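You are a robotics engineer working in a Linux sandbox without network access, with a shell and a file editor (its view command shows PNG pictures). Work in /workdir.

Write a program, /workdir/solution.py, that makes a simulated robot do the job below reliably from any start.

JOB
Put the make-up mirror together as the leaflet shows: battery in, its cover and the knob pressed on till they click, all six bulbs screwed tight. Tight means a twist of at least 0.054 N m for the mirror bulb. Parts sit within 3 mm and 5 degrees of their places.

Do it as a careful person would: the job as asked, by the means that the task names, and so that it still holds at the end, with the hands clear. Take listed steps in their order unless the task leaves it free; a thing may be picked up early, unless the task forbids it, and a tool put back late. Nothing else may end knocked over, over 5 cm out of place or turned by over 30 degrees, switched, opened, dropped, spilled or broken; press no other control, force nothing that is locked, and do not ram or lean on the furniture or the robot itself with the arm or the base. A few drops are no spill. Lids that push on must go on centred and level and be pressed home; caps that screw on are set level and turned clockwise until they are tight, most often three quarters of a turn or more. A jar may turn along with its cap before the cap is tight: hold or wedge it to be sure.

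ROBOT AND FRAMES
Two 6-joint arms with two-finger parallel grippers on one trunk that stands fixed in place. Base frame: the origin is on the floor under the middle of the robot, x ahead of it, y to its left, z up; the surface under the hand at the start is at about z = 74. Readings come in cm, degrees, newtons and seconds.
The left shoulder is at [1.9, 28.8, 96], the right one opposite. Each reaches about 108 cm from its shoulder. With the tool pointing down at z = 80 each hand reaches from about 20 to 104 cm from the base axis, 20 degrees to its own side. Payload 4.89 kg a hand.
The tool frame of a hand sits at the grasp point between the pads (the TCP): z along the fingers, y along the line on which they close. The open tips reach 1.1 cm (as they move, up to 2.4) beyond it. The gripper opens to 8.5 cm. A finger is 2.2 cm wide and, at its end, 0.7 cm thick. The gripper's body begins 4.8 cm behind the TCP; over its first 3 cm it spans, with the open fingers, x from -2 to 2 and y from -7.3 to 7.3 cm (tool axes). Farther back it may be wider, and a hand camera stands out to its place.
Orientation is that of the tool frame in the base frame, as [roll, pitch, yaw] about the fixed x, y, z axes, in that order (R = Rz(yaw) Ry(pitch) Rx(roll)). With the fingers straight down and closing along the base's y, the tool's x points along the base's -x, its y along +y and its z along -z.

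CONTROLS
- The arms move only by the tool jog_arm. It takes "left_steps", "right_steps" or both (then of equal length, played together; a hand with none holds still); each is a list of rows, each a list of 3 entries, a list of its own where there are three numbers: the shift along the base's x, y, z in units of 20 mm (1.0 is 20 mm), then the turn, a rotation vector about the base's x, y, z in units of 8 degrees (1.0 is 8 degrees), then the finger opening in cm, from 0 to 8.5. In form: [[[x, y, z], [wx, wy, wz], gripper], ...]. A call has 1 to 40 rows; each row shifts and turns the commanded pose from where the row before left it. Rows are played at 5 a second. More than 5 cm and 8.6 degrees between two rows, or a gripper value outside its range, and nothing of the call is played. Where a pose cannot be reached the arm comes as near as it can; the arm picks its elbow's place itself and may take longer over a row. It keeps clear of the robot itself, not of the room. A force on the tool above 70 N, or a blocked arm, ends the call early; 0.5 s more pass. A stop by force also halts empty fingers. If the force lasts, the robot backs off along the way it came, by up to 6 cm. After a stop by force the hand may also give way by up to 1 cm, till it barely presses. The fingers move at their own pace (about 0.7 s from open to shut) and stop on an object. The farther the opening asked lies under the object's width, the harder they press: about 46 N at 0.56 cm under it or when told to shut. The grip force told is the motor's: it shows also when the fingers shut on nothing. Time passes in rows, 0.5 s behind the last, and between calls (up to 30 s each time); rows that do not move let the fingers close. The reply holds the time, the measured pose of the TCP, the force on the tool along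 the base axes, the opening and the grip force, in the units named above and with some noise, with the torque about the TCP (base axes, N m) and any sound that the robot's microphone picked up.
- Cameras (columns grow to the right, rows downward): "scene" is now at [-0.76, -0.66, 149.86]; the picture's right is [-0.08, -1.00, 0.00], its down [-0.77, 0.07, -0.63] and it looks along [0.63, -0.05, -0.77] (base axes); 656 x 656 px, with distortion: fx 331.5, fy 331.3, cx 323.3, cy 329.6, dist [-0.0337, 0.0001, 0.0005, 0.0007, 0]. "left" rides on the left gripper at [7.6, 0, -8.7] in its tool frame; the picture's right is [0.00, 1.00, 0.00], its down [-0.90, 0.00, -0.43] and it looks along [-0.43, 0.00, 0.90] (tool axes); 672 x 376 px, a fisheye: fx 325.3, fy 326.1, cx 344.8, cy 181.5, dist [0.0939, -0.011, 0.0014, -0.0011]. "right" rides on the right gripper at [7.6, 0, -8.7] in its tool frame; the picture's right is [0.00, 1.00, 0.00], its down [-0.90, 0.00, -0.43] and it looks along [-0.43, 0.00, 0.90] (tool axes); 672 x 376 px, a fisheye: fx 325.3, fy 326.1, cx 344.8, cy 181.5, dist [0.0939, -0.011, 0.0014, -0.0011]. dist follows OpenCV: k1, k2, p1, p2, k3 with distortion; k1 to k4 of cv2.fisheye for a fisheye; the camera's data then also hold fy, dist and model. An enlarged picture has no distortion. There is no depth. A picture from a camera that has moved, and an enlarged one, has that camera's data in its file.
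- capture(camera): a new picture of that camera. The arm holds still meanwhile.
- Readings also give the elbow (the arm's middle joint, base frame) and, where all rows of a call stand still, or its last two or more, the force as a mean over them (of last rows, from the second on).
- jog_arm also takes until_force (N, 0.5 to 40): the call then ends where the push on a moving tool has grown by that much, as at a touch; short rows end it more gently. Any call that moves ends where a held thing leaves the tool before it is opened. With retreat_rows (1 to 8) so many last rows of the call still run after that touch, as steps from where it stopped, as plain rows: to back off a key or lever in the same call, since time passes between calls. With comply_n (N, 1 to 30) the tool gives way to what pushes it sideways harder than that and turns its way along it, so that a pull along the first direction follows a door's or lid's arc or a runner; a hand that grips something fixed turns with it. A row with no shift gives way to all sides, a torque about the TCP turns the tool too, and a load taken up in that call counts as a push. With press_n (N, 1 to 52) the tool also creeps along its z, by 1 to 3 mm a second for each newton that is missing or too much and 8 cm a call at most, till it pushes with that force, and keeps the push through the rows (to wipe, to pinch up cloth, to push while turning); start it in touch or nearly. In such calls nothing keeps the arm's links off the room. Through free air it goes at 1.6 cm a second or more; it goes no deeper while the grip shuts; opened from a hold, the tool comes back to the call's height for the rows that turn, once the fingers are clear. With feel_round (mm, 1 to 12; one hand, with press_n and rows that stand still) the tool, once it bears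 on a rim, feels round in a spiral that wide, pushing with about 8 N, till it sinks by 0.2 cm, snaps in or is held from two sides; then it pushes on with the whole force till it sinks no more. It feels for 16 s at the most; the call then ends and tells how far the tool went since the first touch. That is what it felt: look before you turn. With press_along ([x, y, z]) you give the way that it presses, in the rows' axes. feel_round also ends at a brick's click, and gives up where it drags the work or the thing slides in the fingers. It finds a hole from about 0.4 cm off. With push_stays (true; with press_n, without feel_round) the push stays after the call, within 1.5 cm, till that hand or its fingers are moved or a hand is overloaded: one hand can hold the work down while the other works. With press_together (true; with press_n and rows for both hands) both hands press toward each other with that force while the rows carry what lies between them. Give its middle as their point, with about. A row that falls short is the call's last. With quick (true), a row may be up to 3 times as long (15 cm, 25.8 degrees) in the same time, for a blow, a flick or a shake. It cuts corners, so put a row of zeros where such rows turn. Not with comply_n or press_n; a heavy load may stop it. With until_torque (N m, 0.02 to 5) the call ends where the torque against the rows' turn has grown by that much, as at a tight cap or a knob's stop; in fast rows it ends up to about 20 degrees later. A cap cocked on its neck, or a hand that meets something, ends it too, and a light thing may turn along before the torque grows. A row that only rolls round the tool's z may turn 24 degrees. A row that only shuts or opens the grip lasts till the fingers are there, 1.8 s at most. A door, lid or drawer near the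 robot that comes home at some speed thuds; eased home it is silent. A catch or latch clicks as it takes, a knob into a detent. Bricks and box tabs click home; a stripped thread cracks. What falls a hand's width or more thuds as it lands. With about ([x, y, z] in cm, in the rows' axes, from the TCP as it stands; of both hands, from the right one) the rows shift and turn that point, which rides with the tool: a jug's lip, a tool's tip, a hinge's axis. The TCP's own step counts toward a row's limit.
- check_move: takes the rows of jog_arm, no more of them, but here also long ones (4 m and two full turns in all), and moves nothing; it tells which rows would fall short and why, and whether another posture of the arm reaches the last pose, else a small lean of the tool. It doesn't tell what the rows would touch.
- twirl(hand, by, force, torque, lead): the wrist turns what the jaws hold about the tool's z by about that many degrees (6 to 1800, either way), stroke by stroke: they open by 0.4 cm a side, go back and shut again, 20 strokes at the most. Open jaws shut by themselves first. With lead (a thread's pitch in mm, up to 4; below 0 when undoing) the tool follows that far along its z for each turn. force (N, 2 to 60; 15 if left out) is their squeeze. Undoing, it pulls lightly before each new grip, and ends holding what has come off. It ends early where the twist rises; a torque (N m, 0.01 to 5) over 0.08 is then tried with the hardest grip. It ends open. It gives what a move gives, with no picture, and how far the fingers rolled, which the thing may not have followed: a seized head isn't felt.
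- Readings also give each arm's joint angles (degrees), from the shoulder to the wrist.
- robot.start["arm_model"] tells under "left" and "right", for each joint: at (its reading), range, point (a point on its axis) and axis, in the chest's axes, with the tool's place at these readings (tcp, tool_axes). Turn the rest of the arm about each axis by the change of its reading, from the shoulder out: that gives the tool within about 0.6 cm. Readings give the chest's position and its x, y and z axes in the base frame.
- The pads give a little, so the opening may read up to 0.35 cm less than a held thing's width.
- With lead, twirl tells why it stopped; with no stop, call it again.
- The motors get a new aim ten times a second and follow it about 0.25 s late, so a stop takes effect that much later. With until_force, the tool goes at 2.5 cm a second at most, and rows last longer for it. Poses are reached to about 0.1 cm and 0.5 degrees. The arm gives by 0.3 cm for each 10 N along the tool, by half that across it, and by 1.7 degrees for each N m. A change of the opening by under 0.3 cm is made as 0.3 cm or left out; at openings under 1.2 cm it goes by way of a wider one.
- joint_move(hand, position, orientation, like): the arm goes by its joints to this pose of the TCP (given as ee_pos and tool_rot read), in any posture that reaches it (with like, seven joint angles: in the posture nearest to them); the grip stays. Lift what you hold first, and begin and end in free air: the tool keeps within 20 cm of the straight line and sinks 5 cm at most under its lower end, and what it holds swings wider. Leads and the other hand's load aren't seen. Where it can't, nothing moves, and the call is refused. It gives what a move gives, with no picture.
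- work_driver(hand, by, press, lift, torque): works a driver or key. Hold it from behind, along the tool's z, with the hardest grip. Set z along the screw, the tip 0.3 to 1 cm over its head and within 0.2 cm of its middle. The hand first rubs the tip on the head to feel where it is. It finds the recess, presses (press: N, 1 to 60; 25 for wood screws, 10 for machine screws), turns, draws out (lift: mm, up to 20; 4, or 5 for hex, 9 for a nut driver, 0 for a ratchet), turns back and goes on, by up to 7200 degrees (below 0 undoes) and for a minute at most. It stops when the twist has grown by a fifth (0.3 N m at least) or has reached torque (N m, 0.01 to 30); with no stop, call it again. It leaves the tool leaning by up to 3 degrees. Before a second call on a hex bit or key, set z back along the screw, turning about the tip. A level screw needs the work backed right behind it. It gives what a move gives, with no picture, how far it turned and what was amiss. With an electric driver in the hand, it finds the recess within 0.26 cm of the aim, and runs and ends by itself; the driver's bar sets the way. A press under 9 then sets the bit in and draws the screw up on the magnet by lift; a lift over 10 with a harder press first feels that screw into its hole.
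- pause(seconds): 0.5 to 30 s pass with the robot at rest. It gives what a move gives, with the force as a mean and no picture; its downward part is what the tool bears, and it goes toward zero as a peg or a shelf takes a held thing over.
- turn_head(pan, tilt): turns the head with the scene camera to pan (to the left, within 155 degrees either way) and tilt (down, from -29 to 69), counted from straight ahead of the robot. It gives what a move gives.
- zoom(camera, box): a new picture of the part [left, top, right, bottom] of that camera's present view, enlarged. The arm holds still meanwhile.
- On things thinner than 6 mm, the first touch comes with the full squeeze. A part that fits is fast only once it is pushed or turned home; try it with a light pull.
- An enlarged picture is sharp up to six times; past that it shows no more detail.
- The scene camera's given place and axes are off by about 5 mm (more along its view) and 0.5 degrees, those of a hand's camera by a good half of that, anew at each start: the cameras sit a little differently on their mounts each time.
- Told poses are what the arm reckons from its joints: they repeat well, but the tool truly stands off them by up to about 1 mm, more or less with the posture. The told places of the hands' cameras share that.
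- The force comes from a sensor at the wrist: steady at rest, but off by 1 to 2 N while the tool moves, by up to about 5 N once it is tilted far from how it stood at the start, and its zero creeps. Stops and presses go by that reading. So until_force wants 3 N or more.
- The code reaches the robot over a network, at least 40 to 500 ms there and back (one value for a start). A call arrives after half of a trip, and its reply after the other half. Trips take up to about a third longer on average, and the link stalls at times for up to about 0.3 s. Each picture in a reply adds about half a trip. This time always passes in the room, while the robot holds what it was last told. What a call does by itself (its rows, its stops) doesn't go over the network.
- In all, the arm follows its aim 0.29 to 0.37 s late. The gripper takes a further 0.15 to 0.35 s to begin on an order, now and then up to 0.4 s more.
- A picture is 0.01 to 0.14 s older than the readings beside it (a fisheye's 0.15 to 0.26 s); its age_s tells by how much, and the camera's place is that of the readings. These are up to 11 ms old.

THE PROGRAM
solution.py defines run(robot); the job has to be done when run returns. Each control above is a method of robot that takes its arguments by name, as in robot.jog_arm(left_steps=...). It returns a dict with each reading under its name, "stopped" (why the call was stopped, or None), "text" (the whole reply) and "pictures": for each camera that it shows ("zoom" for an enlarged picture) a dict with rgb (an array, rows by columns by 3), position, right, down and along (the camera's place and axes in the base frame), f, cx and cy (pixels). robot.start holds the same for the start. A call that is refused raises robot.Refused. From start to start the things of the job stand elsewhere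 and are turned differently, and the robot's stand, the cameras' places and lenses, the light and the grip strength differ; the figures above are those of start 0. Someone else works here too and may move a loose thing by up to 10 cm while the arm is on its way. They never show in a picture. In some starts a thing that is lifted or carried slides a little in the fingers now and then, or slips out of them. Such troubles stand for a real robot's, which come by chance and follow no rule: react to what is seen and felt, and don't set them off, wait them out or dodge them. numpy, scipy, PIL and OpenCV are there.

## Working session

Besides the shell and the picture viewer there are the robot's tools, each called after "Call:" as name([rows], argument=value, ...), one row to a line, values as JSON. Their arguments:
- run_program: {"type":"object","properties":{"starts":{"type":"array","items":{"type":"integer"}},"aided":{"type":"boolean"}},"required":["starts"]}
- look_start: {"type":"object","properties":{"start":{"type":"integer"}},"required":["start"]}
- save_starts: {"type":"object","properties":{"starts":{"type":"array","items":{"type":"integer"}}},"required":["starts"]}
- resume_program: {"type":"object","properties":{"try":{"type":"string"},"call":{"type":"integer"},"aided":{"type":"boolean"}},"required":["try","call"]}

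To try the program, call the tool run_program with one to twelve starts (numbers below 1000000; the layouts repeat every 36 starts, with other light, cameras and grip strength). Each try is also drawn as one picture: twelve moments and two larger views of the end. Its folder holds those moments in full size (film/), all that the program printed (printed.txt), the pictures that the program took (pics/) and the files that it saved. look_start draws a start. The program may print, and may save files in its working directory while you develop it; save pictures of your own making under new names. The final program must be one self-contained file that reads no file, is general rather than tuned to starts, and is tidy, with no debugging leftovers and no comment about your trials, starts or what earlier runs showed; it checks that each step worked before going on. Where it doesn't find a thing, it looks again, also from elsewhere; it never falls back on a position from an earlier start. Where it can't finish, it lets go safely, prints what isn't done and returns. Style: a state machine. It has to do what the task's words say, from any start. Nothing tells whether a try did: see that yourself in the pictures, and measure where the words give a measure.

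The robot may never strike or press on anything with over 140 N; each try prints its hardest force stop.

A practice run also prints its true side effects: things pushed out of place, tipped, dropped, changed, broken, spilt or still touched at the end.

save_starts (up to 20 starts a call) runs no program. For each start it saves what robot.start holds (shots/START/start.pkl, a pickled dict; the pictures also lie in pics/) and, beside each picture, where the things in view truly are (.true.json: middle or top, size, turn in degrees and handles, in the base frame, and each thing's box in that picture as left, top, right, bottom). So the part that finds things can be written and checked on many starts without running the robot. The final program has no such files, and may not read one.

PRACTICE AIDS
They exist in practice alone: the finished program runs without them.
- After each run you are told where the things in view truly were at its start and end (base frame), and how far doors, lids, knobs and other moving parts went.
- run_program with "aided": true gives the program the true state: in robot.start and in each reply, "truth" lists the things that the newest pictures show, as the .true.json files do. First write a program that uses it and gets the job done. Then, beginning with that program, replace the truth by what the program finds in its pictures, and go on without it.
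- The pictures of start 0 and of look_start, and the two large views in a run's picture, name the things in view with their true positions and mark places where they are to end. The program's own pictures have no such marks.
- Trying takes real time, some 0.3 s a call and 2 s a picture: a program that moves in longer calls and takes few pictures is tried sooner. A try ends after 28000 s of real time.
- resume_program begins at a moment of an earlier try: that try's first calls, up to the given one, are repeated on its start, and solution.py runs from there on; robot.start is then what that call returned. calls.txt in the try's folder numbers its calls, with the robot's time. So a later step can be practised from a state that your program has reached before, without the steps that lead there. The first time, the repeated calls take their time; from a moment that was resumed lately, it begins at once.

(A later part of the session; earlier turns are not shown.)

```bash
cd /workdir && cat dev/src/e_arms.py dev/src/g_job.py
```

```text
# ---------------------------------------------------------------- driving the robot

FELL_SHORT = 'a pose was out of reach'


class Setback(Exception):
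    """A step did not go as planned; the job looks again and goes on from what it finds."""


class Arms:
    """Moves, grips and pictures, with the robot's latest readings."""

    def __init__(self, robot):
        self.robot, self.now = robot, robot.start
        self.jaws = {hand: min(float(self.now[hand + '_opening']), 8.5) for hand in HANDS}
        self.mount_error = {hand: np.eye(4) for hand in HANDS}
        self.lens = robot.start['pictures']
        self.sounds = []

    def call(self, control, **arguments):
        note.save()  # DEV
        try:
            reply = getattr(self.robot, control)(**arguments)
        except self.robot.Refused as refusal:
            raise Setback(f'{control} was refused: {refusal}') from refusal
        note.n += 1; note.last = reply.get('truth') or getattr(note, 'last', None)  # DEV
        note.lines(reply, self.robot)  # DEV
        if 'left_ee_pos' in reply:
            self.now = reply
        self.sounds += [line for line in reply['text'].splitlines() if line.startswith('heard')]
        return reply

    def tool(self, hand):
        T = shift(*self.now[hand + '_ee_pos'])
        T[:3, :3] = Rotation.from_euler('xyz', self.now[hand + '_tool_rot'], degrees=True).as_matrix()
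        return T

    def joints(self, hand):
        return np.delete(np.array(self.now[hand + '_joint angles'], float), 2)

    def opening(self, hand):
        return float(self.now[hand + '_opening'])

    def squeeze(self, hand):
        return float(self.now[hand + '_gripper_force'])

    def steady_force(self, hand):
        """The force on the tool as a mean over a moment's rest."""
        self.play(hand, [], 3)
        return np.array(self.now[hand + '_mean force'], float)

    def clicked(self):
        """Whether something snapped home since the sounds were last cleared, and did not come off again."""
        heard = ' '.join(self.sounds)
        return max(heard.rfind('snap'), heard.rfind('click')) > heard.rfind('pop')

    def play(self, hand, steps, rest=0, **options):
        """Plays steps (shift in cm, turn in degrees) and some still rows; tells why it stopped, if it did."""
        steps = np.vstack([np.reshape(steps, (-1, 6)), np.zeros((rest, 6))])
        rows = [[(step[:3] / 2).tolist(), (step[3:] / 8).tolist(), self.jaws[hand]] for step in steps]
        for first in range(0, len(rows), 40):
            reply = self.call('jog_arm', **{hand + '_steps': rows[first:first + 40]}, **options)
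            leant, short = 'leant on' in reply['text'], 'out of reach' in reply['text']
            if reply['stopped'] or leant or short:
                note('stopped', reply['stopped']) if 'until_force' not in options or not reply['stopped'] else 0  # DEV
                return reply['stopped'] or ('the arm leant on something' if leant else FELL_SHORT)
        return None

    def line(self, hand, target, pace=2.0, rest=0, **options):
        """Goes straight to a pose, `pace` cm a row."""
        step = step_between(self.tool(hand), target)
        rows = int(max(np.linalg.norm(step[:3]) / pace, np.linalg.norm(step[3:]) / 7.0)) + 1
        return self.play(hand, [step / rows] * rows, rest, **options)

    def settle(self, hand, target, tolerance=0.05):
        """Goes to a pose in free air and takes out what error remains."""
        for _ in range(4):
            step = step_between(self.tool(hand), target)
            if np.linalg.norm(step[:3]) < tolerance and np.linalg.norm(step[3:]) < 0.6:
                return
            if np.linalg.norm(step[:3]) < 0.3 and np.linalg.norm(step[3:]) < 1.5:
                stopped = self.play(hand, step * [0.8, 0.8, 0.8, 0.5, 0.5, 0.5], 1)
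            else:
                stopped = self.line(hand, target, 1.2, 1)
            if stopped:
                raise Setback(f'the {hand} hand was stopped: {stopped}')
        if distance(self.tool(hand), target) > tolerance + 0.3:
            raise Setback(f'the {hand} hand did not get to its place')

    def follow(self, hand, route, pace=1.0):
        """Follows straight lines between joint angles; tells whether the arm could keep to them."""
        dense = np.vstack([np.linspace(a, b, int(np.abs(b - a).max() * 3) + 2) for a, b in zip(route, route[1:])])
        poses = forward(hand, dense)[0]
        steps = step_between(poses[:-1], poses[1:])
        way = np.r_[0, np.cumsum(np.maximum(np.linalg.norm(steps[:, :3], axis=1) / 4.0,
                                            np.linalg.norm(steps[:, 3:], axis=1) / 7.5) / pace)]
        # The first and the last rows are shorter, to start and stop softly.
        rows = int(way[-1]) + 4
        length = np.minimum(np.minimum(np.arange(rows) + 1, rows - np.arange(rows)) / 4, 1)
        marks = np.searchsorted(way, np.cumsum(length) / length.sum() * way[-1] - 1e-9)
        poses = poses[np.minimum(marks, len(poses) - 1)]
        stopped = self.play(hand, step_between(np.concatenate([[self.tool(hand)], poses[:-1]]), poses), 1)
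        if stopped not in (None, FELL_SHORT):
            raise Setback(f'the {hand} hand was stopped on its way: {stopped}')
        return stopped is None

    def grip(self, hand, opening):
        self.jaws[hand] = float(opening)
        self.play(hand, [], 4)

    def picture(self, hand):
        return View(self.call('capture', camera=hand)['pictures'][hand], hand, self.tool(hand),
                    self.opening(hand), self.mount_error[hand])

    def enlarged(self, hand, point, radius):
        """An enlarged picture of what lies within `radius` of a point."""
        lens = self.lens[hand]
        local = moved(inverse(self.tool(hand) @ self.mount_error[hand] @ CAMERA), point)
        size = np.array(lens['rgb'].shape[1::-1])
        half = np.clip(lens['f'] * radius / np.linalg.norm(local), 50, size[1] / 2)
        middle = np.clip(through_lens(lens, local), half, size - half)
        box = np.r_[middle - half, middle + half].astype(int).tolist()
        return View(self.call('zoom', camera=hand, box=box)['pictures']['zoom'], hand, self.tool(hand),
                    self.opening(hand), self.mount_error[hand])


# ---------------------------------------------------------------- the state machine

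MOST_MOVES = 70
MOST_SETBACKS = 30
TROUBLES = (Setback, ValueError)    # the latter comes from a fit or a plan that has nothing to work on


class Job:
    """Each state does one step and gives the state to go on with.

    A state whose work is done already just passes on, so after a setback the job runs through them anew.
    """

    def __init__(self, robot):
        self.worker = Worker(robot)
        self.scene = self.worker.scene
        self.views = []         # pictures from above, until the leaflet has been measured in them
        self.tries_to_free = 0

    def run(self):
        state, setbacks = self.locate, 0
        while state and setbacks < MOST_SETBACKS and self.worker.moves < MOST_MOVES:
            try:
                state = state()
            except TROUBLES as setback:
                print(f'{state.__name__}: {setback}')
                note('SETBACK', state.__name__, setback)  # DEV
                state, setbacks = self.recover, setbacks + 1
        self.finish()

    # -- states

    def locate(self):
        if not self.scene.things:
            self.views = self.worker.locate()
        return self.calibrate

    def calibrate(self):
        for hand in reversed(HANDS):
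            if hand not in self.worker.calibrated:
                self.worker.calibrate(hand)
        return self.survey

    def survey(self):
        for thing in self.scene.things:
            if thing.lost:
                self.worker.find_again(thing)
        views = self.worker.survey()
        if self.views:
            for view in self.views:
                view.correct(self.worker.arms.mount_error[view.hand])
            self.scene.one('leaflet').pose, _ = find_leaflet(self.views + views, self.scene.one('board').pose)
            self.views = []
            note('things', items=[(t.kind, t.pose) for t in self.scene.things[1:]])  # DEV
        return self.insert_battery

    def insert_battery(self):
        return self.press_cover if self.seat('battery') else self.insert_battery

    def press_cover(self):
        return self.press_knob if self.seat('cover') and self.press('cover') else self.press_cover

    def press_knob(self):
        return self.stand_bulbs if self.seat('knob') and self.press('knob') else self.press_knob

    def stand_bulbs(self):
        """Stands the bulbs in their rings, from where they can be taken end on, while the frame is out of the way."""
        scene = self.scene
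        if scene.one('frame').place is None and scene.lying_bulbs():
            if (self.move_one_of(scene.lying_bulbs(), scene.standing_goals)
                    or self.shift_foot(scene.foot_place([0], FOOT_ASIDE, Scene.frees_a_bulb))):
                return self.stand_bulbs
        return self.place_foot

    def place_foot(self):
        """Measures the foot anew, and shifts it a little if the arms could not get at all sockets as it stands."""
        if self.scene.one('frame').place is None:
            self.worker.find_again(self.scene.one('foot'))
            self.shift_foot(self.scene.better_foot_place())
        return self.raise_frame

    def raise_frame(self):
        return self.screw_bulbs if self.seat('frame') else self.raise_frame

    def screw_bulbs(self):
        frame = self.scene.one('frame')
        for index in self.open_sockets():
            plan = self.scene.screwing(frame.pose, index)
            if plan is None:
                continue
            if self.scene.at(('socket', index)):
                self.worker.tighten(index, plan)
            elif self.fetch_bulb(plan):
                self.worker.start_thread(index)
            return self.screw_bulbs
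        return None

    def recover(self):
        """Empties the hand."""
        if self.worker.held:
            self.tries_to_free += 1
            self.worker.check_hold()
            if self.tries_to_free > 3:
                self.worker.set_down()
            self.worker.set_aside()
        self.tries_to_free = 0
        frame = self.scene.one('frame')
        if frame and frame.place == 'seat':     # make sure that it still stands
            frame.lost = True
        return self.locate

    def finish(self):
        """Lets go of everything, draws both arms back and tells what is not done."""
        for step in [self.recover] * 4 + [self.worker.park]:
            try:
                step()
            except TROUBLES as setback:
                print(f'finish: {setback}')
        left = [kind for kind in SEAT if not self.is_done(kind)] + [f'bulb {i + 1}' for i in self.open_sockets()]
        print('Not done: ' + ', '.join(left) if left else 'The mirror is put together.')

    # -- what the states share

    def is_done(self, kind):
        thing = self.scene.one(kind)
        return thing is not None and thing.place == 'seat' and (thing.fast or kind in ('battery', 'frame'))

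    def open_sockets(self):
        bulbs = [self.scene.at(('socket', index)) for index in range(len(SOCKETS))]
        return [index for index, bulb in enumerate(bulbs) if bulb is None or not bulb.fast]

    def seat(self, kind):
        """Brings a part to its seat on the foot, or a step nearer to that; tells whether it is there."""
        thing = self.scene.one(kind)
        if thing is None:
            raise Setback(f'the {kind} was not found')
        goals_for = self.scene.righting_goals if tumbled(kind, thing.pose) else lambda _: self.scene.seat_goals(kind)
        if thing.place is None and not self.move_one_of([thing], goals_for):
            self.make_way(thing)
        return thing.place == 'seat'

    def press(self, kind):
        thing = self.scene.one(kind)
        if not thing.fast:
            self.worker.press(thing)
        return thing.fast

    def move_one_of(self, things, goals_for):
        """Takes the handiest of the things to one of its goals, or else to where that can be done from."""
        for parks in (PARKS[:1], PARKS[1:]):
            plans = [(self.scene.transfer(thing, goals_for(thing), parks=parks), thing) for thing in things]
            if any(plan for plan, _ in plans):
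                plan, thing = min((option for option in plans if option[0]), key=lambda option: option[0].cost)
                goals = goals_for(thing)
                self.worker.take(thing, plan)
                self.worker.put(goals)
                return True
        for thing in things:
            plan = self.scene.relay(thing, goals_for(thing))
            if plan:
                self.worker.take(thing, plan)
                self.worker.put([plan.goal])
                return True
        return False

    def shift_foot(self, goal):
        """Takes the foot to a goal, if there is one, and tells whether it did."""
        foot = self.scene.one('foot')
        if goal is None or not self.move_one_of([foot], lambda _: [goal]):
            return False
        foot.lost = True
        self.worker.find_again(foot)
        return True

    def make_way(self, thing):
        """Moves the nearest loose part away from a thing that no hand can get at."""
        def away(other):
            rings = self.scene.standing_goals(other) if other.kind == 'bulb' else []
            return rings or [goal for goal in self.scene.resting_goals(other) if distance(goal.pose, thing.pose) > 12]

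        loose = [other for other in self.scene.things if other.kind in COUNT and other is not thing
                 and other.place is None and distance(other.pose, thing.pose) < (20 if other.kind == 'bulb' else 12)]
        for other in sorted(loose, key=lambda other: distance(other.pose, thing.pose)):
            if self.move_one_of([other], away):
                return
        raise self.worker.lose(thing, 'cannot be reached')

    def fetch_bulb(self, screwing):
        """Takes a standing bulb with the hand that is to screw it in, or first brings one within its reach."""
        scene = self.scene

        def lifting(bulb, ring):
            source = bulb.pose if bulb.place == ('ring', ring) else scene.ring_pose(ring)
            return scene.transfer(bulb, scene.ring_goals([ring]), [screwing.hand], [screwing.park], source)

        spare = [bulb for bulb in scene.every('bulb') if bulb.place is None or bulb.place[0] == 'ring']
        if not spare:
            raise Setback('a bulb was not found')
        plans = [(lifting(bulb, bulb.place[1]), bulb) for bulb in spare if bulb.place]
        if any(plan for plan, _ in plans):
            plan, bulb = min((option for option in plans if option[0]), key=lambda option: option[0].cost)
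            self.worker.take(bulb, plan)
            return True
        handy = {bulb: [ring for ring in scene.free_rings(bulb) if lifting(bulb, ring)] for bulb in spare}
        if not self.move_one_of(spare, lambda bulb: scene.ring_goals(handy[bulb])):
            raise self.worker.lose(spare[0], 'cannot be reached')
        return False


def run(robot):
    note.start(robot); job = Job(robot); note.worker = job.worker; note.restore(job.worker)  # DEV
    try: return job.run()  # DEV
    finally: note.end()  # DEV
    Job(robot).run()
```

```bash
cd /workdir && sed -n 1,330p dev/src/f_work.py
```

```text
# ---------------------------------------------------------------- the steps of the job

SURVEY_SPOTS = np.array([(8, -3), (33, 2), (20, 14), (-6, 10), (-14, -10), (20, -14), (44, -10), (42, 22), (-35, 5)])
# How far above its place a part may come to rest and still count as being in it.
ENGAGED = {'battery': 0.3, 'cover': 0.45, 'knob': 0.3, 'bulb': 0.55, 'frame': 1.0}
NUDGES = [(0, 0), (0.17, 0), (-0.17, 0), (0, 0.17), (0, -0.17)]
TIGHT = 0.075           # N m; the job asks for 0.054
PITCH = 0.3
THREAD_START = 0.35     # how deep a bulb's tip goes into a socket before it has to be turned
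FIRST_TURN = (75, 240)  # the least and the most that a bulb is turned before it is let go
PULL = 1.5              # N that a bulb has to bear before it is let go


class Worker:
    """The steps of the job. Each checks its result, and raises a Setback if that is wrong."""

    def __init__(self, robot):
        self.arms, self.scene = Arms(robot), Scene()
        self.hand = HANDS[0]        # the hand at work,
        self.held = None            # the thing in it,
        self.hold = None            # that thing's pose in the tool frame
        self.width = None           # and the width by which it is held
        self.last_seen = None       # where a lost part was last seen
        self.calibrated = []
        self.moves = 0              # how often a thing was taken
        self.rng = np.random.default_rng(0)

    # -- moving

    def space(self, hand, more=()):
        carried = self.held if hand == self.hand else None
        load = placed(self.hold, BLOCKS[carried.kind]) if carried else []
        return Space(hand, self.scene.blocks(carried) + list(more), self.arms.joints(OTHER[hand]),
                     self.arms.opening(hand), load)

    def route(self, hand, q):
        """A way to these joint angles; a longer one leads up first and passes over whatever may lie about."""
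        start, near, high = self.arms.joints(hand), self.space(hand), self.space(hand, self.scene.clutter())
        if np.isnan(q).any():
            return None
        direct = near.route(start, q) if np.abs(q - start).max() <= 15 else None
        if direct is not None or near.gaps(q)[0] < -0.45:
            return direct
        for space in (high, near):
            ends = [near.way_out(end, space) for end in (start, q)]
            across = None if any(end is None for end in ends) else space.route(*ends)
            if across is not None:
                return [start, *across, q]
        return near.route(start, q)

    def travel(self, hand, q):
        """Goes to these joint angles; where the arm strays from the way or is hemmed in, that is planned anew."""
        pace = 0.5 if self.held and self.held.kind in ('frame', 'foot') else 1.0
        for attempt in range(3):
            route = self.route(hand, q)
            if route is None and not self.back_out(hand):
                break
            if route is not None and self.arms.follow(hand, route, pace / (1 + attempt)):
                return
            note('strayed', self.arms.joints(hand), route and np.array(route))  # DEV
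        raise Setback(f'there is no free way for the {hand} arm')

    def back_out(self, hand):
        """Feels its way out of a tight spot, back along the fingers or up with a load; tells whether it did."""
        space, q, tool = self.space(hand), self.arms.joints(hand), self.arms.tool(hand)
        frame_held = hand == self.hand and self.held is not None and self.held.kind == 'frame'
        out = shift(*3 * (Z if frame_held else -tool[:3, 2])) @ tool
        room = space.gaps(q)[0]
        if room > 0.5 or space.rate(out[None, None], np.sign(q[4]))[0][0] < room - 0.3:
            return False
        note('back out', room)  # DEV
        self.arms.line(hand, out, 0.5, 1, until_force=5)
        return True

    def reach(self, tool, sign):
        self.travel(self.hand, backward(self.hand, tool, sign)[0])

    def farthest_behind(self, tool, sign, most, way=None):
        """The pose farthest back, by `most` at the most, for which the arm has room; by default along the fingers."""
        way = -tool[:3, 2] if way is None else way
        tools = np.array([shift(*back * way) @ tool for back in np.arange(most, 1.5, -0.5)])
        return tools[np.argmax(np.minimum(self.space(self.hand).rate(tools[:, None], sign)[0], 0))]

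    def release(self, width, most=BACK_OFF, way=None):
        """Opens the jaws a little wider than a thing and draws them back from it."""
        arms, hand = self.arms, self.hand
        arms.grip(hand, opening_for(width))
        arms.line(hand, self.farthest_behind(arms.tool(hand), np.sign(arms.joints(hand)[4]), most, way), 0.5, 1)

    def take_turn(self, hand, park=PARKS[0]):
        """Makes this the hand at work, with the other one parked."""
        if np.abs(self.arms.joints(OTHER[hand]) - park).max() > 5:
            if park is not PARKS[0] or self.route(OTHER[hand], park) is None:
                self.travel(hand, PARKS[0])
            self.travel(OTHER[hand], park)
        self.hand = hand

    def park(self):
        self.travel(self.hand, PARKS[0])
        self.travel(OTHER[self.hand], PARKS[0])

    # -- looking

    def locate(self):
        """Finds board, foot, frame and leaflet from high above."""
        for hand in HANDS:
            tool = self.arms.tool(hand)
            self.arms.line(hand, shift(0, 0, max(110 - tool[2, 3], 0)) @ tool, 4)
        views = []
        for change in ([0, 0, 0, 0, 0, 0], [0, 0, 0, 22, 0, 0], [-25, 0, 0, 0, 0, -25], [20, 0, 0, -15, 0, 20]):
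            for hand in HANDS:
                self.travel(hand, PARKS[0] + change)
                views.append(self.arms.picture(hand))
            board, quality = find_board(views)
            note('board', quality, board)  # DEV
            if quality > GOOD_FIT + 0.1:
                break
        if quality < GOOD_FIT - 0.1:
            raise Setback('the parts board was not found')
        self.scene.things = [Thing('board', board), Thing('foot', board @ FOOT_ON_BOARD),
                             Thing('frame', board @ FRAME_IN_CRADLE), Thing('leaflet', find_leaflet(views, board)[0])]
        return views

    def calibrate(self, hand):
        """Learns how the hand's camera is mounted, by turning it round over the board."""
        board, foot, frame = (self.scene.one(kind) for kind in ('board', 'foot', 'frame'))
        self.take_turn(hand)
        space = self.space(hand, self.scene.clutter())
        for spot in [(0, -3), (8, -3), (15, -2), (23, -2), (30, -4)]:
            q = backward(hand, board.pose @ shift(*spot, 14) @ turn(X, 180), 1.0)[0]
            stations = np.array([[*q[:5], roll] for roll in (-120, 0, 120)])
            if not workable(stations).all() or q[2] < 16 or space.gaps(stations).min() < 1:
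                continue
            views = []
            for q in stations:
                self.travel(hand, q)
                views.append(self.arms.picture(hand))
            error, poses, quality = calibrate(views, [foot, board], [foot, frame])
            note('calibrate', hand, quality, step_between(CAMERA, error @ CAMERA), items=[('foot', poses[0])])  # DEV
            if quality > GOOD_FIT:
                self.arms.mount_error[hand] = error
                foot.pose, board.pose = poses
                frame.pose = board.pose @ FRAME_IN_CRADLE
                self.calibrated.append(hand)
                return
        self.scene.things, self.calibrated = [], []
        raise Setback(f'the {hand} camera does not show the board where it seemed to be')

    def look_down_on(self, spot):
        """A picture from above a spot of the board, or None if no hand can get there."""
        ways = list(product((0, 15, 30), range(0, 360, 45)))
        tools = np.array([self.scene.one('board').pose @ shift(*spot, 0) @ turn(Z, heading) @ turn(X, 180 - lean)
                          @ shift(0, 3, -36) @ inverse(CAMERA) for lean, heading in ways])
        dislike = [lean / 15 + 0.5 * (heading % 180 > 0) for lean, heading in ways]
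        options = []
        for hand in HANDS:
            space = Space(hand, self.scene.blocks() + self.scene.clutter(), PARKS[0], 8.5)
            cost, _, q = postures(space, tools[:, None], -1.0)
            cost += dislike + effort(q, self.arms.joints(hand)) + (hand != self.hand)
            options.append((cost.min(), hand, q[cost.argmin()]))
        cost, hand, q = min(options, key=lambda option: option[0])
        if not np.isfinite(cost):
            return None
        self.take_turn(hand)
        self.travel(hand, q)
        if self.arms.jaws[hand] < 8.4:
            self.arms.grip(hand, 8.5)
        return self.arms.picture(hand)

    def spot_of(self, pose):
        return moved(inverse(self.scene.one('board').pose), pose[:3, 3])[:2]

    def missing(self):
        return [kind for kind, count in COUNT.items() if len(self.scene.every(kind)) < count]

    def survey(self):
        """Looks from one spot after the other until all loose parts are known; gives the views."""
        spots, fallen = SURVEY_SPOTS, self.last_seen is not None
        if fallen:
            near = self.spot_of(self.last_seen)
            spots = [near, *sorted(spots + self.rng.uniform(-4, 4, spots.shape), key=lambda s: np.hypot(*(s - near)))]
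        views = []
        for spot in spots:
            view = self.look_down_on(spot) if self.missing() else None
            if view is None:
                continue
            views.append(view)
            note('survey', spot, view=view)  # DEV
            for kind in self.missing():
                misses = 0
                for point in likely_spots(view, self.scene, kind, fallen):
                    thing = recognise(self.arms.enlarged(self.hand, point, 5.5), self.scene, kind, point, fallen)
                    misses += thing is None
                    self.scene.things += [thing] if thing else []
                    if kind not in self.missing() or misses == 2:
                        break
        self.last_seen = self.scene.one('foot').pose
        return views

    def find_again(self, thing):
        """Looks for the foot or the frame around where it was; the frame may stand in the foot or lie."""
        for aside in ((0, 0), (7, -7), (-7, -7), (20, -8), (-20, -8), (0, -20)):
            spot = self.spot_of(thing.pose) + aside
            view = self.look_down_on(spot)
            if view is None:
                continue
            if thing.kind == 'frame' and (pose := find_standing(view, self.scene)) is not None:
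                thing.place = 'seat'
                return self.scene.update(thing, pose)
            pose, quality = find_moved(view, self.scene, thing, spot)
            note('find again', thing.kind, quality, view=view, items=[(thing.kind, pose)])  # DEV
            if quality > GOOD_FIT + 0.1:
                thing.place = None
                return self.scene.update(thing, pose)
        if thing.place is None:
            raise Setback(f'the {thing.kind} was not found')
        thing.lost = False
        self.find_again(self.scene.one('foot'))     # the whole mirror may have been moved

    def lose(self, thing, why):
        """Forgets where a thing is, so that it is looked for again."""
        if thing is self.held:
            self.scene.update(thing, self.arms.tool(self.hand) @ self.hold)
            self.held = None
        self.last_seen, thing.lost, thing.place = thing.pose, True, None
        if thing.kind in COUNT:
            self.scene.things.remove(thing)
        return Setback(f'the {thing.kind} {why}')

    def look_again_at(self, thing):
        """Measures a thing from close by."""
        blockers = self.scene.blockers(thing)
        if thing.kind in ('frame', 'foot'):
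            view = self.arms.picture(self.hand)
            pose, quality = fit_large(view, thing.kind, [thing.pose], blockers)
        else:
            view = self.arms.enlarged(self.hand, thing.pose[:3, 3], 6.0)
            if thing.place is None:
                pose, quality = fit_loose(view, self.scene, thing.kind, [thing.pose], blockers)
            else:
                pose, quality = fit([view], SHAPE[thing.kind], thing.pose, (0.15, 0.15, 0.02, 1, 1, 0), blockers)
        note('again', thing.kind, quality, step_between(thing.pose, pose), view=view, items=[(thing.kind, pose)])  # DEV
        if quality < GOOD_FIT or (thing.place is not None and distance(pose, thing.pose) > 0.6):
            raise self.lose(thing, 'is not where it was')
        self.scene.update(thing, pose)

    def look_at_held(self, view):
        """Measures how the held thing sits between the pads, be it as it was taken or after a slide."""
        kind, tool = self.held.kind, self.arms.tool(self.hand)
        about = tool @ shift(*self.hold[:3, 3]) if kind in COUNT else tool
        doubt = (0.15, 0.03, 0.1, 3, 4, 3) if kind == 'bulb' else (0.15, 0.03, 0.02, 0.1, 0.2, 0.3)
        slide = np.array([0.55, 0, 0.45, 0, 10, 0])
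        blockers = [(bulb.pose, SHAPE['bulb']) for bulb in self.scene.every('bulb') if bulb is not self.held]
        pose, quality = fit([view], SHAPE[kind], tool @ self.hold, doubt, blockers, about)
        slid, slid_quality = fit([view], SHAPE[kind], tool @ self.hold, doubt + slide, blockers, about)
        note('held', kind, quality, slid_quality, step_between(self.hold, inverse(tool) @ pose), step_between(self.hold, inverse(tool) @ slid), view=view, items=[(kind, pose), (kind, slid)])  # DEV
        if slid_quality > quality + (0.08 if kind in SIZE else 0.05 if kind == 'bulb' else 0):
            pose, quality = slid, slid_quality
        if quality < 0.3:
            raise Setback(f'the {kind} cannot be made out between the fingers')
        self.hold = inverse(tool) @ pose

    def look_at_goal(self, goal):
        """Measures the held thing, and under it the thing that is to take it."""
        held, base = self.held, goal.base
        view = (self.arms.enlarged(self.hand, goal.pose[:3, 3], 9) if held.kind in COUNT
                else self.arms.picture(self.hand))
        self.look_at_held(view)
        if goal.place is None or held.kind == 'frame':      # the frame hides the foot
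            return
        blockers = self.scene.blockers(base, held) + [(view.tool @ self.hold, SHAPE[held.kind])]
        seen, quality = fit([view], SHAPE[base.kind], base.pose, (0.25, 0.25, 0, 0, 0, 0.6), blockers,
                            shift(*goal.pose[:3, 3]))
        note('base', base.kind, quality, step_between(base.pose, seen), view=view, items=[(base.kind, seen)])  # DEV
        if quality > GOOD_FIT:
            self.scene.update(base, seen)
        elif held.kind in SIZE:
            base.lost = True
            raise Setback('the foot is not where it was')

    # -- taking and putting

    def check_hold(self):
        if abs(self.arms.opening(self.hand) - self.width) > 0.6 or self.arms.squeeze(self.hand) < 4:
            raise self.give_up_hold('is no longer held')

    def give_up_hold(self, why):
        """Frees the hand of what it held, or still holds badly."""
        thing = self.held
        setback = self.lose(thing, why)
        self.release(self.width)
        self.scene.let_fall(thing)
        return setback

    def take(self, thing, plan):
        """Looks at the thing from close by, grips it and lifts it."""
        arms, hand, grasp = self.arms, plan.hand, plan.grasp
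        self.moves += 1
        note('take', thing.kind, hand, plan.cost, grasp.dislike, plan.sign, plan.park[0], plan.goal.place)  # DEV
        self.take_turn(hand, plan.park)
        if arms.jaws[hand] > opening_for(grasp.width):
            arms.grip(hand, opening_for(grasp.width))
        self.reach(thing.pose @ grasp.look, plan.sign)
        arms.grip(hand, opening_for(grasp.width))
        self.look_again_at(thing)
        space = Space(hand, self.scene.blocks(thing), plan.park, opening_for(grasp.width))
        if space.rate(pick_stations(thing.pose, [grasp]), plan.sign, SLACK)[0][0] < 0:
            raise Setback(f'the {thing.kind} lies differently from what was planned for')
        tool = thing.pose @ grasp.tool
        arms.settle(hand, tool @ shift(0, 0, -2.5), 0.1)
        if arms.line(hand, tool, 0.3, 1, until_force=6):
            arms.line(hand, arms.tool(hand) @ shift(0, 0, -3), 0.7, 1)
            self.scene.snags.append(thing.pose[:3, 3])
            raise self.lose(thing, 'lies differently: the fingers met something')
        arms.settle(hand, tool, 0.08)
        arms.grip(hand, grasp.width - 0.4 if thing.kind == 'bulb' else 0)
        note('gripped', thing.kind, arms.opening(hand), arms.now[hand + '_gripper_force'], arms.force(hand))  # DEV
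        self.held, self.width, thing.place = thing, grasp.width, None
        self.hold = inverse(arms.tool(hand)) @ thing.pose
        self.hold[1, 3] = inverse(grasp.tool)[1, 3]
        self.check_hold()
        arms.line(hand, shift(0, 0, LIFT) @ arms.tool(hand), 0.5, 1)
        self.check_hold()
        if thing.kind not in COUNT:
            self.look_at_held(arms.picture(hand))

    def placing(self, goals):
        """The goal that the hand can best bring its thing to as it is held, and the wrist's sign; or None."""
```

```bash
cd /workdir && sed -n 330,600p dev/src/f_work.py
```

```text
        """The goal that the hand can best bring its thing to as it is held, and the wrist's sign; or None."""
        if not goals:
            return None
        space = Space(self.hand, self.scene.blocks(self.held), self.arms.joints(OTHER[self.hand]),
                      opening_for(self.width))
        stations = put_stations(goals, inverse(self.hold))
        cost, sign, q = postures(space, stations, SLACK)
        sight = moved(stations[:, 1], np.linspace(CAMERA[:3, 3], self.hold[:3, 3], 12)[:-2])
        cost += [goal.dislike for goal in goals] + effort(q, self.arms.joints(self.hand))
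        cost += np.clip(1.8 - block_gaps(sight, space.blocks).min(1), 0, 3)
        return (goals[cost.argmin()], sign[cost.argmin()]) if np.isfinite(cost.min()) else None

    def put(self, goals):
        """Carries the held thing to one of the goals, lines it up by sight and lets go of it there."""
        thing, nudges, choice = self.held, list(NUDGES), None
        if thing.kind == 'bulb':        # from higher up the camera sees past the bulbs that stand about
            goals = goals + [replace(goal, hover=goal.hover + 3, dislike=goal.dislike + 0.6) for goal in goals]
        for _ in range(len(NUDGES) + 4):
            choice = (choice and self.placing([choice[0]])) or self.placing(goals)
            if not choice or not nudges:
                break
            goal, sign = choice
            self.reach(self.tool_over(goal, goal.hover), sign)
            self.check_hold()
            self.look_at_goal(goal)
            off = step_between(self.arms.tool(self.hand), self.tool_over(goal, goal.hover))
            if np.abs(off / [1, 1, 1, 6, 6, 6]).max() < 0.5 and self.lower(goal, nudges.pop(0)):
                return self.let_go(goal)
        raise Setback(f'the {thing.kind} could not be brought into its place')

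    def set_aside(self):
        """Puts the held thing down where it can be taken up again."""
        thing = self.held
        rings = self.scene.standing_goals(thing) if thing.kind == 'bulb' else []
        self.put(rings if self.placing(rings) else self.scene.resting_goals(thing))

    def set_down(self):
        """Lowers the held thing straight down until it bears, and lets go of it."""
        arms, hand = self.arms, self.hand
        arms.line(hand, shift(0, 0, TABLE_Z - arms.tool(hand)[2, 3]) @ arms.tool(hand), 0.4, 1, until_force=5)
        raise self.give_up_hold('had to be set down')

    def tool_over(self, goal, height):
        return shift(0, 0, height) @ goal.pose @ inverse(self.hold)

    def lower(self, goal, nudge):
        """Lowers the held thing until it bears; if it has not gone into its place, lifts it again and says so."""
        arms, hand, kind = self.arms, self.hand, self.held.kind
        across = unit(arms.tool(hand)[:3, 1] * (1, 1, 0))
        aside = shift(*(nudge[0] * np.cross(across, Z) + nudge[1] * across))

        def above():
            return arms.tool(hand)[2, 3] - self.tool_over(goal, 0)[2, 3]

        arms.settle(hand, aside @ self.tool_over(goal, goal.hover - 0.6), 0.04)
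        arms.sounds.clear()
        note('above', arms.force(hand), items=[(kind, arms.tool(hand) @ self.hold)])  # DEV
        arms.line(hand, aside @ self.tool_over(goal, -0.12 if goal.place else -0.6), 0.15, 1, until_force=5)
        note('lowered', above(), arms.force(hand), arms.sounds, items=[(kind, arms.tool(hand) @ self.hold)])  # DEV
        if goal.place and above() > ENGAGED[kind]:
            arms.play(hand, [], 2, press_n=8, press_along=[0, 0, -1], feel_round=2 if kind == 'bulb' else 3)
            note('felt', above(), step_between(self.tool_over(goal, 0), arms.tool(hand)), arms.force(hand), arms.sounds, items=[(kind, arms.tool(hand) @ self.hold)])  # DEV
            arms.play(hand, (0, 0, 0.2, 0, 0, 0), 1)
        self.check_hold()
        if goal.place is None:
            return True
        if above() < ENGAGED[kind]:
            felt = step_between(self.tool_over(goal, 0), arms.tool(hand))
            self.scene.update(goal.base, shift(*felt[:2], 0) @ goal.base.pose)
            return True
        arms.line(hand, shift(0, 0, goal.hover - above()) @ arms.tool(hand), 0.5, 1)
        return False

    def let_go(self, goal):
        thing = self.held
        self.held, thing.place = None, goal.place
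        if (thing.kind, goal.place) == ('frame', 'seat'):
            # The frame may sink onto the fingers; they draw out level, so that it does not ride along on them.
            self.scene.update(thing, goal.base.pose @ SEAT['frame'])
            self.release(self.width, goal.back_off + 1.5, thing.pose[:3, 2])
        else:
            self.scene.update(thing, goal.pose)
            self.release(self.width)
        note('let go', self.arms.force(self.hand), self.arms.sounds, (inverse(thing.pose) @ self.arms.tool(self.hand))[:3, 3], items=[(thing.kind, thing.pose)])  # DEV
        if goal.place is not None:
            self.check_place(thing)

    def check_place(self, thing):
        """Makes sure by sight that a thing sits where it was put."""
        small = thing.kind in COUNT
        view = self.arms.enlarged(self.hand, thing.pose[:3, 3], 6) if small else self.arms.picture(self.hand)
        about = thing.pose if small else thing.pose @ shift(0, -11.5, 0)
        pose, quality = fit([view], SHAPE[thing.kind], thing.pose, [0.2 if small else 0.45] * 3 + [2] * 3,
                            self.scene.blockers(thing), about)
        off = step_between(about, pose @ inverse(thing.pose) @ about)[:3]
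        note('placed', thing.kind, quality, off, step_between(thing.pose, pose), view=view, items=[(thing.kind, pose)])  # DEV
        if quality < 0.35 or np.linalg.norm(off if small else off * Z) > 0.6:
            raise self.lose(thing, 'did not stay in its place')
        if not small:       # the foot may have slid with the frame
            foot = self.scene.one('foot')
            self.scene.update(foot, shift(*off[:2], 0) @ foot.pose)

    def press(self, thing):
        """Presses a part down with the shut fingertips until it clicks."""
        arms, hand, top = self.arms, self.hand, thing.pose @ shift(0, 0, SIZE[thing.kind][2] / 2)
        ways = list(product((0, 12, -12, 25, -25), range(0, 360, 30)))
        tools = np.array([top @ turn(Z, heading) @ turn(X, 180) @ turn(Y, tilt)
                          @ shift(0.9 * np.sign(tilt), 0, -tip_reach(0)) for tilt, heading in ways])
        stations = np.stack([shift(0, 0, height) @ tools for height in (0.0, 2.0)], 1)
        options = []
        for hand in HANDS:
            cost, sign, q = postures(Space(hand, self.scene.blocks(thing), PARKS[0], 0), stations)
            cost += [abs(tilt) / 8 for tilt, _ in ways] + 2 * effort(q, arms.joints(hand))
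            options.append((cost.min(), hand, sign[cost.argmin()], *stations[cost.argmin()]))
        cost, hand, sign, touching, hovering = min(options, key=lambda option: option[0])
        if not np.isfinite(cost):
            raise Setback(f'the {thing.kind} cannot be reached to press it')
        self.take_turn(hand)
        arms.line(hand, shift(0, 0, 1.5) @ arms.tool(hand))
        arms.grip(hand, 0)
        self.reach(hovering, sign)
        arms.settle(hand, hovering, 0.08)
        arms.line(hand, shift(0, 0, -0.3) @ touching, 0.2, until_force=5)
        note('touch', step_between(touching, arms.tool(hand)), arms.force(hand), arms.sounds)  # DEV
        for force in (14, 23, 32, 41, 48, 52):
            arms.play(hand, [], 6, press_n=force, press_along=[0, 0, -1])
            note('press', force, step_between(touching, arms.tool(hand)), arms.force(hand), arms.sounds)  # DEV
            if arms.clicked():
                break
        arms.settle(hand, hovering, 0.3)
        if not arms.clicked():
            raise self.lose(thing, 'did not click')
        thing.fast = True

    # -- screwing

    def look_at_socket(self, index, pulled=0.0):
        """Measures the standing frame, above all around one socket, and the bulb in the hand.

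        The frame stands where it was, or has followed a pull by `pulled`.
        """
        frame, tool = self.scene.one('frame'), self.arms.tool(self.hand)
        mouth = frame.pose @ shift(*SOCKETS[index], SOCKET_MOUTH)
        views = [self.arms.picture(self.hand), self.arms.enlarged(self.hand, moved(mouth, (0, 0, 2)), 4.5)]
        blockers = self.scene.blockers(frame, self.held)
        if self.held:
            self.look_at_held(views[1])
            blockers.append((tool @ self.hold, SHAPE['bulb']))
        for doubt in ((0.3, 0.1, 0.3, 0.6 + 2 * pulled, 1.0, 0.4), (1.2, 0.1, 1.2, 1.0, 5.0, 0.5)):
            seen, quality = best_of(fit(views, SHAPE['frame'], frame.pose @ shift(0, 0, out), doubt, blockers, mouth)
                                    for out in {0.0, pulled})
            if quality > GOOD_FIT:
                break
        note('socket', index, quality, step_between(mouth, seen @ inverse(frame.pose) @ mouth), view=views[0], items=[('frame', seen)])  # DEV
        note('', view=views[1], items=[('frame', seen)])  # DEV
        if quality < GOOD_FIT:
            self.scene.one('foot').lost = True
            raise Setback('the mirror is not where it was')
        self.scene.update(frame, seen)

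    def start_thread(self, index):
        """Sets the held bulb into a socket, turns it until the thread holds it and lets go of it."""
        arms, hand, bulb, frame = self.arms, self.hand, self.held, self.scene.one('frame')
        for nudge in [(0, 0), *NUDGES]:
            stroke = self.scene.stroke(frame.pose, index, hand, arms.joints(OTHER[hand]), inverse(self.hold),
                                       bulb, SLACK)
            note('stroke', index, stroke.sign, stroke.start, stroke.length)  # DEV
            if stroke.length < FIRST_TURN[0]:
                break
            angles = np.arange(0, min(stroke.length, FIRST_TURN[1]) + 1, 7.5)
            start = stroke.start + (stroke.length - angles[-1]) / 2

            def tool_at(depth, angle=0.0):
                return (in_socket(frame.pose, index, depth) @ shift(*nudge, 0) @ turn(Z, -start - angle)
                        @ inverse(self.hold))

            self.reach(tool_at(-1.5), stroke.sign)
            self.check_hold()
            for _ in range(3):
                before = arms.tool(hand)
                self.look_at_socket(index)
                arms.settle(hand, tool_at(-0.7), 0.04)
                if np.linalg.norm(np.cross(arms.tool(hand)[:3, 3] - before[:3, 3], frame.pose[:3, 2])) < 0.25:
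                    break
            if self.turn_in(index, tool_at, angles):
                self.held, bulb.place = None, ('socket', index)
                bulb.pose = in_socket(frame.pose, index, THREAD_START + PITCH * angles[-1] / 360)
                return self.release(GLOBE)
            self.check_hold()
        raise Setback('the bulb did not catch in its socket')

    def depth_in(self, index):
        """How deep the held bulb's tip is in a socket."""
        mouth = in_socket(self.scene.one('frame').pose, index, 0)
        return -(inverse(mouth) @ self.arms.tool(self.hand) @ self.hold)[2, 3]

    def turn_in(self, index, tool_at, angles):
        """Pushes the bulb lightly on the thread and turns it; unless it then holds on, draws it out again."""
        arms, hand, frame = self.arms, self.hand, self.scene.one('frame')
        outward = frame.pose[:3, 2]
        # The frame gives way to the push, the more so the higher up it is pushed.
        pushed = THREAD_START + 0.1 + 0.008 * (in_socket(frame.pose, index)[2, 3] - BOARD_Z - FOOT_HEIGHT)
        free = arms.steady_force(hand) @ outward
        arms.line(hand, tool_at(pushed), 0.15, 1, until_force=5)
        note('in', self.depth_in(index), pushed, bool(arms.now['stopped']), arms.steady_force(hand) @ outward - free, items=[('bulb', arms.tool(hand) @ self.hold), ('frame', frame.pose)])  # DEV
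        if self.depth_in(index) > THREAD_START - 0.2:
            tools = np.array([tool_at(pushed + PITCH * angle / 360, angle) for angle in angles])
            arms.play(hand, step_between(tools[:-1], tools[1:]), 1)
            note('turned', self.depth_in(index), arms.now['stopped'], arms.steady_force(hand) @ outward - free, arms.sounds, items=[('bulb', arms.tool(hand) @ self.hold), ('frame', frame.pose)])  # DEV
            rest = THREAD_START + PITCH * angles[-1] / 360
            if self.holds_on(index, free, rest):
                arms.line(hand, shift(*(self.depth_in(index) - rest) * outward) @ arms.tool(hand), 0.3, 1)
                return True
        arms.line(hand, shift(*(self.depth_in(index) + 1.5) * outward) @ arms.tool(hand), 0.4, 1, until_force=6)
        return False

    def holds_on(self, index, free, rest):
        """Pulls lightly at the bulb: in the thread it resists, or else the light mirror is seen to follow it."""
        arms, hand, frame = self.arms, self.hand, self.scene.one('frame')
        standing, outward = frame.pose, frame.pose[:3, 2]
        for _ in range(7):
            arms.play(hand, (*0.16 * outward, 0, 0, 0), 1)
            pull = free - arms.steady_force(hand) @ outward
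            note('pull', self.depth_in(index), pull)  # DEV
            if pull > PULL:
                return True
        try:
            self.look_at_socket(index, max(rest - 0.1 - self.depth_in(index), 0))
        except Setback:
            return True     # in doubt it is safer to let go than to drag the mirror along
        followed = self.depth_in(index) > 0.1
        note('followed', self.depth_in(index))  # DEV
        self.scene.update(frame, standing)
        return followed

    def tighten(self, index, plan):
        """Twirls the bulb in a socket until it has twice stood up to the twist."""
        arms, hand, frame, bulb = self.arms, plan.hand, self.scene.one('frame'), self.scene.at(('socket', index))
        depth = -moved(inverse(in_socket(frame.pose, index, 0)), bulb.pose[:3, 3])[2]

        angle = min(plan.length - 2 * STROKE_STEP, 120)

        def tool_at(depth):
            return in_socket(frame.pose, index, depth) @ turn(Z, -plan.start - (plan.length - angle) / 2) @ AXIAL_GRASP

        self.take_turn(hand, plan.park)
        if arms.jaws[hand] != opening_for(GLOBE):
            arms.grip(hand, opening_for(GLOBE))
        self.reach(self.farthest_behind(tool_at(0.5), plan.sign, 4.0), plan.sign)
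        self.look_at_socket(index)
        arms.settle(hand, tool_at(-1.5), 0.05)
        stopped, stalls = arms.line(hand, tool_at(depth), 0.4, 1, until_force=6), 0
        total = []  # DEV
        for _ in range(0 if stopped else 18):
            arms.settle(hand, tool_at(depth), 0.08)
            reply = arms.call('twirl', hand=hand, by=float(angle), force=10, torque=TIGHT, lead=10 * PITCH)
            stopped, rolled = reply['stopped'] or '', abs(reply['fingers rolled'])
            total.append(round(rolled) if not stopped else (round(rolled), stopped[:14]))  # DEV
            depth = min(depth + PITCH * rolled / 360, BULB_TIP - BULB_COLLAR)
            stalls = (stalls + 1 if rolled < 10 else 1) if 'twist' in stopped else 0
            if stalls == 2 or 'nothing' in stopped:
                break
        note('twirled', index, total, depth, arms.sounds, items=[('bulb', in_socket(frame.pose, index)), ('frame', frame.pose)])  # DEV
        self.release(GLOBE)
        bulb.pose = in_socket(frame.pose, index, BULB_TIP - BULB_COLLAR if stalls == 2 else depth)
        self.look_at_socket(index)      # the frame has some play in the foot
        self.check_place(bulb)
        if stalls < 2:
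            raise Setback('the bulb did not get tight')
        bulb.fast = True
```

```bash
cd /workdir && ls runs | tail -30; cat dev/lib.py; cat /tmp/t10.py; cat /tmp/t11.py; cat dev/note.py
```

```text
035_start1012
035_start1016
035_start1019
035_start1023
035_start1026
035_start32
035_start33
035_start34
035_start35
036_start35
037_start35
037_start71
038_start35
040_start1980
040_start1983
040_start1991
040_start1994
040_start1997
040_start2001
040_start2002
040_start2007
040_start2008
040_start2011
040_start2013
040_start2015
041_start1994
041_start2002
041_start2011
042_start1994
043_start2002
import sys,time,pickle,glob,os; sys.path.insert(0,'/workdir/dev')
for f in sorted(glob.glob('/workdir/dev/src/*.py'))+['/workdir/dev/truthscene.py','/workdir/dev/note.py']: exec(compile(open(f).read(),f,'exec'))
from sh import tile,small
np.set_printoptions(precision=2,suppress=True,linewidth=200)
RUNS=sorted(glob.glob('/workdir/runs/009_*')+glob.glob('/workdir/runs/010_*'),key=lambda r:int(r.split('start')[1]))
def load(r):
    D=pickle.load(open(r+'/data.pkl','rb')); return D['log'],scene_from_truth(D['truth'])
def mk(p,err=np.eye(4)): return View(p,p['hand'],p['tool'],p['opening'],err)
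def draw(view,items,k=2,blockers=(),crop=None,label=''):
    a=cv2.resize(view.picture['rgb'][:,:,::-1],None,fx=k,fy=k,interpolation=cv2.INTER_CUBIC); allp=[]
    a=(255*(a/255.)**.8).astype(np.uint8)
    for shape,pose in items:
        o=Outline(view,shape,pose,blockers,500); allp.append(o.pixels)
        for u in o.pixels: cv2.circle(a,tuple(int(round(v)) for v in (u+.5)*k-.5),1 if k>2 else 0,(0,0,255),-1)
    if crop:
        P=np.vstack(allp)*k
        if len(P):
            c=(P.min(0)+P.max(0))/2; x,y=np.clip(c-crop/2,0,np.maximum(np.array(a.shape[1::-1])-crop,0)).astype(int); a=a[y:y+crop,x:x+crop].copy()
        else: a=a[:crop,:crop].copy()
    cv2.putText(a,label,(4,16),0,.5,(0,255,255),1)
    return a

def loadlog(r):
    L=pickle.load(open(glob.glob('/workdir/runs/%s*/log.pkl'%r)[0] if '/' not in r else r,'rb'))
    for p in L: p['rgb']=cv2.imdecode(p['rgb'],1)
    return L
def mkv(p): return View(p,p['hand'],p['tool'],p['opening'],p['mount'])
def scene_of(p):
    sc=Scene(); sc.things=[Thing(*t) for t in p['things']]; return sc
def state(r,n=None):
    S=pickle.load(open(glob.glob('/workdir/runs/%s/states.pkl'%r)[0],'rb')); d=pickle.loads(S[max(S) if n is None else n])
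    sc=Scene(); sc.things=[Thing(**t) for t in d['things']]; return sc,d
def parts(sp,q):
    T,links=forward(sp.hand,q); arm=link_balls(links); balls=np.concatenate([arm,moved(T,sp.tool[:,:3])],1)
    radii=np.r_[BALL_RADII,sp.tool[:,3]]; link=np.r_[LINK_OF_BALL,np.full(len(sp.tool),8)]
    own=lambda a,b: ball_gap(balls[:,a],radii[a],balls[:,b],radii[b])
    free=link>=2; room=block_gaps(balls[:,free],sp.blocks)-np.r_[BALL_RADII+BALL_MARGINS,sp.tool[:,3]][free]
    rob=block_gaps(balls[:,free],ROBOT_BLOCKS)-np.r_[BALL_RADII+BALL_MARGINS,sp.tool[:,3]][free]
    return dict(room=room.min(1),link=link[free][room.argmin(1)],robot=rob.min(1),own52=own(link>=5,link<=2)-3.3,own834=own(link==8,(link==3)|(link==4))-2,other=ball_gap(balls,radii,sp.other,sp.other_radii)-3.5)
exec(open('/tmp/t7.py').read().split("if __name__")[0])
st=pickle.load(open('/workdir/shots/0/start.pkl','rb')); print([j['range'] for j in st['arm_model']['left']['joints']] if 'joints' in st['arm_model']['left'] else st['arm_model']['left'])
s,foot=make(49.5,58,-90,(75.4,61.1,-93))
s.things=[t for t in s.things if t.kind!='bulb']
s.update(s.one('foot'),shift(53.3,58.0,76.4)@turn(Z,-80)); fr=s.one('frame'); fr.pose=s.one('foot').pose@SEAT['frame']; fr.place='seat'; print(fr.pose[:3,3])
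s.things+=[Thing('bulb',s.ring_pose(i),('ring',i)) for i in (0,2,3)]+[Thing('bulb',shift(52.8,30.9,76.5)@turn(X,90))]
s.things+=[Thing('bulb',in_socket(fr.pose,0),('socket',0),True),Thing('bulb',in_socket(fr.pose,1,.5),('socket',1))]
q=np.array([-47.5,19.5,157.1,87.4,-53.1,-89.5]); T=forward('left',q)[0][0]
print('tool in bulb',step_between(np.eye(4),inverse(s.things[-1].pose)@T),moved(s.things[-1].pose,(0,0,-.87)))
sp=Space('left',s.blocks(),PARKS[0],4.5); print(parts(sp,q))
for k in (-2,-1,1,2,3):
    o=T@shift(0,0,-k); b=backward('left',o,-1.); print(k,b,{a:round(float(v[0]),2) for a,v in parts(sp,b).items()})
for d in ((1,0,0),(-1,0,0),(3.5,0,0),(-3.5,0,0)):
    o=T@shift(*d); b=backward('left',o,-1.); print(d,o[:3,3],b,{a:round(float(v[0]),2) for a,v in parts(sp,b).items()})
for i in range(6): print(i,s.screwing(fr.pose,i))
print(sp.way_out(q,sp), sp.route(q,PARKS[0]))
pickle.dump([t.__dict__ for t in s.things],open('/tmp/s1994.pkl','wb'))
exec(open('/workdir/dev/lib.py').read())
sc,d=state('041_start2011'); fr=sc.one('frame'); fr.lost=False; B=sc.one('board').pose
print('frame',step_between(np.eye(4),inverse(B)@fr.pose))
sp=Space('left',sc.blocks(fr),PARKS[0],opening_for(4))
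for name,pose in (('now',fr.pose),('planned',B@FRAME_ON_CRADLE),('cradle',B@FRAME_IN_CRADLE)):
  print(name)
  for g in stem_grasps((15,10,5,2.5,0,-5,-10),(2.05,.35)):
    st=pick_stations(pose,[g]); q=backward('left',st[0],1.); 
    with np.errstate(all='ignore'):
        room=sp.gaps(np.nan_to_num(q))
    put=postures(sp,put_stations(sc.seat_goals('frame'),g.tool))[0]
    print('  ',g.tool[:3,3],round(angle_between(g.tool[:3,2],-Z)),'bend',q[:,2],'room',room,'put',put)
print('stay',sc.transfer(fr,[Goal(fr,np.eye(4),hover=LIFT)],grasps=makeshift_grasps(fr)))
import pickle, time
def yaw_of(T): return float(np.degrees(np.arctan2(T[1, 0], T[0, 0])))
Arms.force=lambda self,hand: np.array(self.now[hand + '_ft_force'], float)
class _Note:
    def __init__(s): s.log=[]; s.truth=[]; s.worker=None; s.n=0
    def start(s,robot): s.truth=list(robot.start.get('truth') or []); s.f=open('notes.txt','w')
    def fmt(s,v):
        if isinstance(v,np.ndarray):
            if v.shape==(4,4): return '%s@%.0f'%(s.fmt(v[:3,3]),yaw_of(v))
            return '['+' '.join('%.2f'%x for x in v.ravel())+']'
        if isinstance(v,(float,np.floating)): return '%.2f'%v
        return str(v)
    def __call__(s,*a,view=None,items=()):
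        if not hasattr(s,'f'): return
        now=s.worker.arms.now if s.worker else {}
        txt=' '.join(s.fmt(v) for v in a)
        names={'battery':'mirror battery','cover':'battery cover','knob':'dimmer knob','bulb':'mirror bulb','frame':'mirror frame','foot':'mirror foot','leaflet':'mirror leaflet'}
        off={'bulb':(0,0,-.87),'frame':(0,-3.5,.6),'foot':(0,0,1.0),'leaflet':(0,0,13.3)}
        for k,T in items:
            c=[t for t in (getattr(s,'last',None) or []) if t['name']==names.get(k)]
            if c:
                p=moved(T,off.get(k,(0,0,0))); t=min(c,key=lambda t:np.linalg.norm(p-t['centre']))
                txt+=' |%s err %s tilt %d/%d'%(k[:3],s.fmt(p-t['centre']),t['tilt'],angle_between(T[:3,2],Z))
        if view is not None:
            s.log.append(dict(view.picture,hand=view.hand,tool=view.tool,opening=s.worker.arms.opening(view.hand),mount=s.worker.arms.mount_error[view.hand],items=list(items),tag=txt,things=[(t.kind,t.pose,t.place) for t in s.worker.scene.things]))
            s.log[-1]['rgb']=cv2.imencode('.jpg',view.picture['rgb'],[1,97])[1]
            txt+=' #%d'%(len(s.log)-1)
        s.f.write('%d c%d %s\n'%(now.get('clock',0),s.n,txt)); s.f.flush()
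    def lines(s,reply,robot):
        for l in reply['text'].splitlines():
            if not l.startswith(('clock','left_','right_','chest','head','heard','left joints','right joints','fingers rolled')) and 'since the first' not in l and '.png' not in l and 'push' not in l[:60] and 'twist' not in l: s('TEXT',l[:200])
        if 'left_joint angles' in reply: s.q={h:np.delete(np.array(reply[h+'_joint angles']),2) for h in HANDS}
    def save(s):
        w=s.worker; th=w.scene.things
        s.states=getattr(s,'states',{})
        s.states[s.n]=pickle.dumps(dict(things=[dict(t.__dict__) for t in th],mount=w.arms.mount_error,jaws=w.arms.jaws,q=getattr(s,'q',None),hand=w.hand,held=th.index(w.held) if w.held in th else None,hold=w.hold,width=w.width,lens={h:dict(l,rgb=np.zeros((376,672,0))) for h,l in w.arms.lens.items() if h in HANDS}))
    def restore(s,w):
        if RESUME is None: return False
        import base64
        s.n=RESUME[0]; d=pickle.loads(base64.b64decode(RESUME[1])); w.scene.things=[Thing(**{k:v for k,v in t.items() if k!='failures'}) for t in d['things']]; w.calibrated=list(HANDS); w.arms.mount_error=d['mount']; w.arms.jaws=d['jaws']; w.hand=d['hand']
        w.held=None if d['held'] is None else w.scene.things[d['held']]; w.hold=d['hold']; w.width=d['width']; w.arms.lens=d['lens']; return True
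    def end(s):
        pickle.dump(getattr(s,'states',{}),open('states.pkl','wb'))
        pickle.dump(s.log,open('log.pkl','wb')); s('end cpu %.0f'%time.process_time())
note=_Note()
RESUME=None
```

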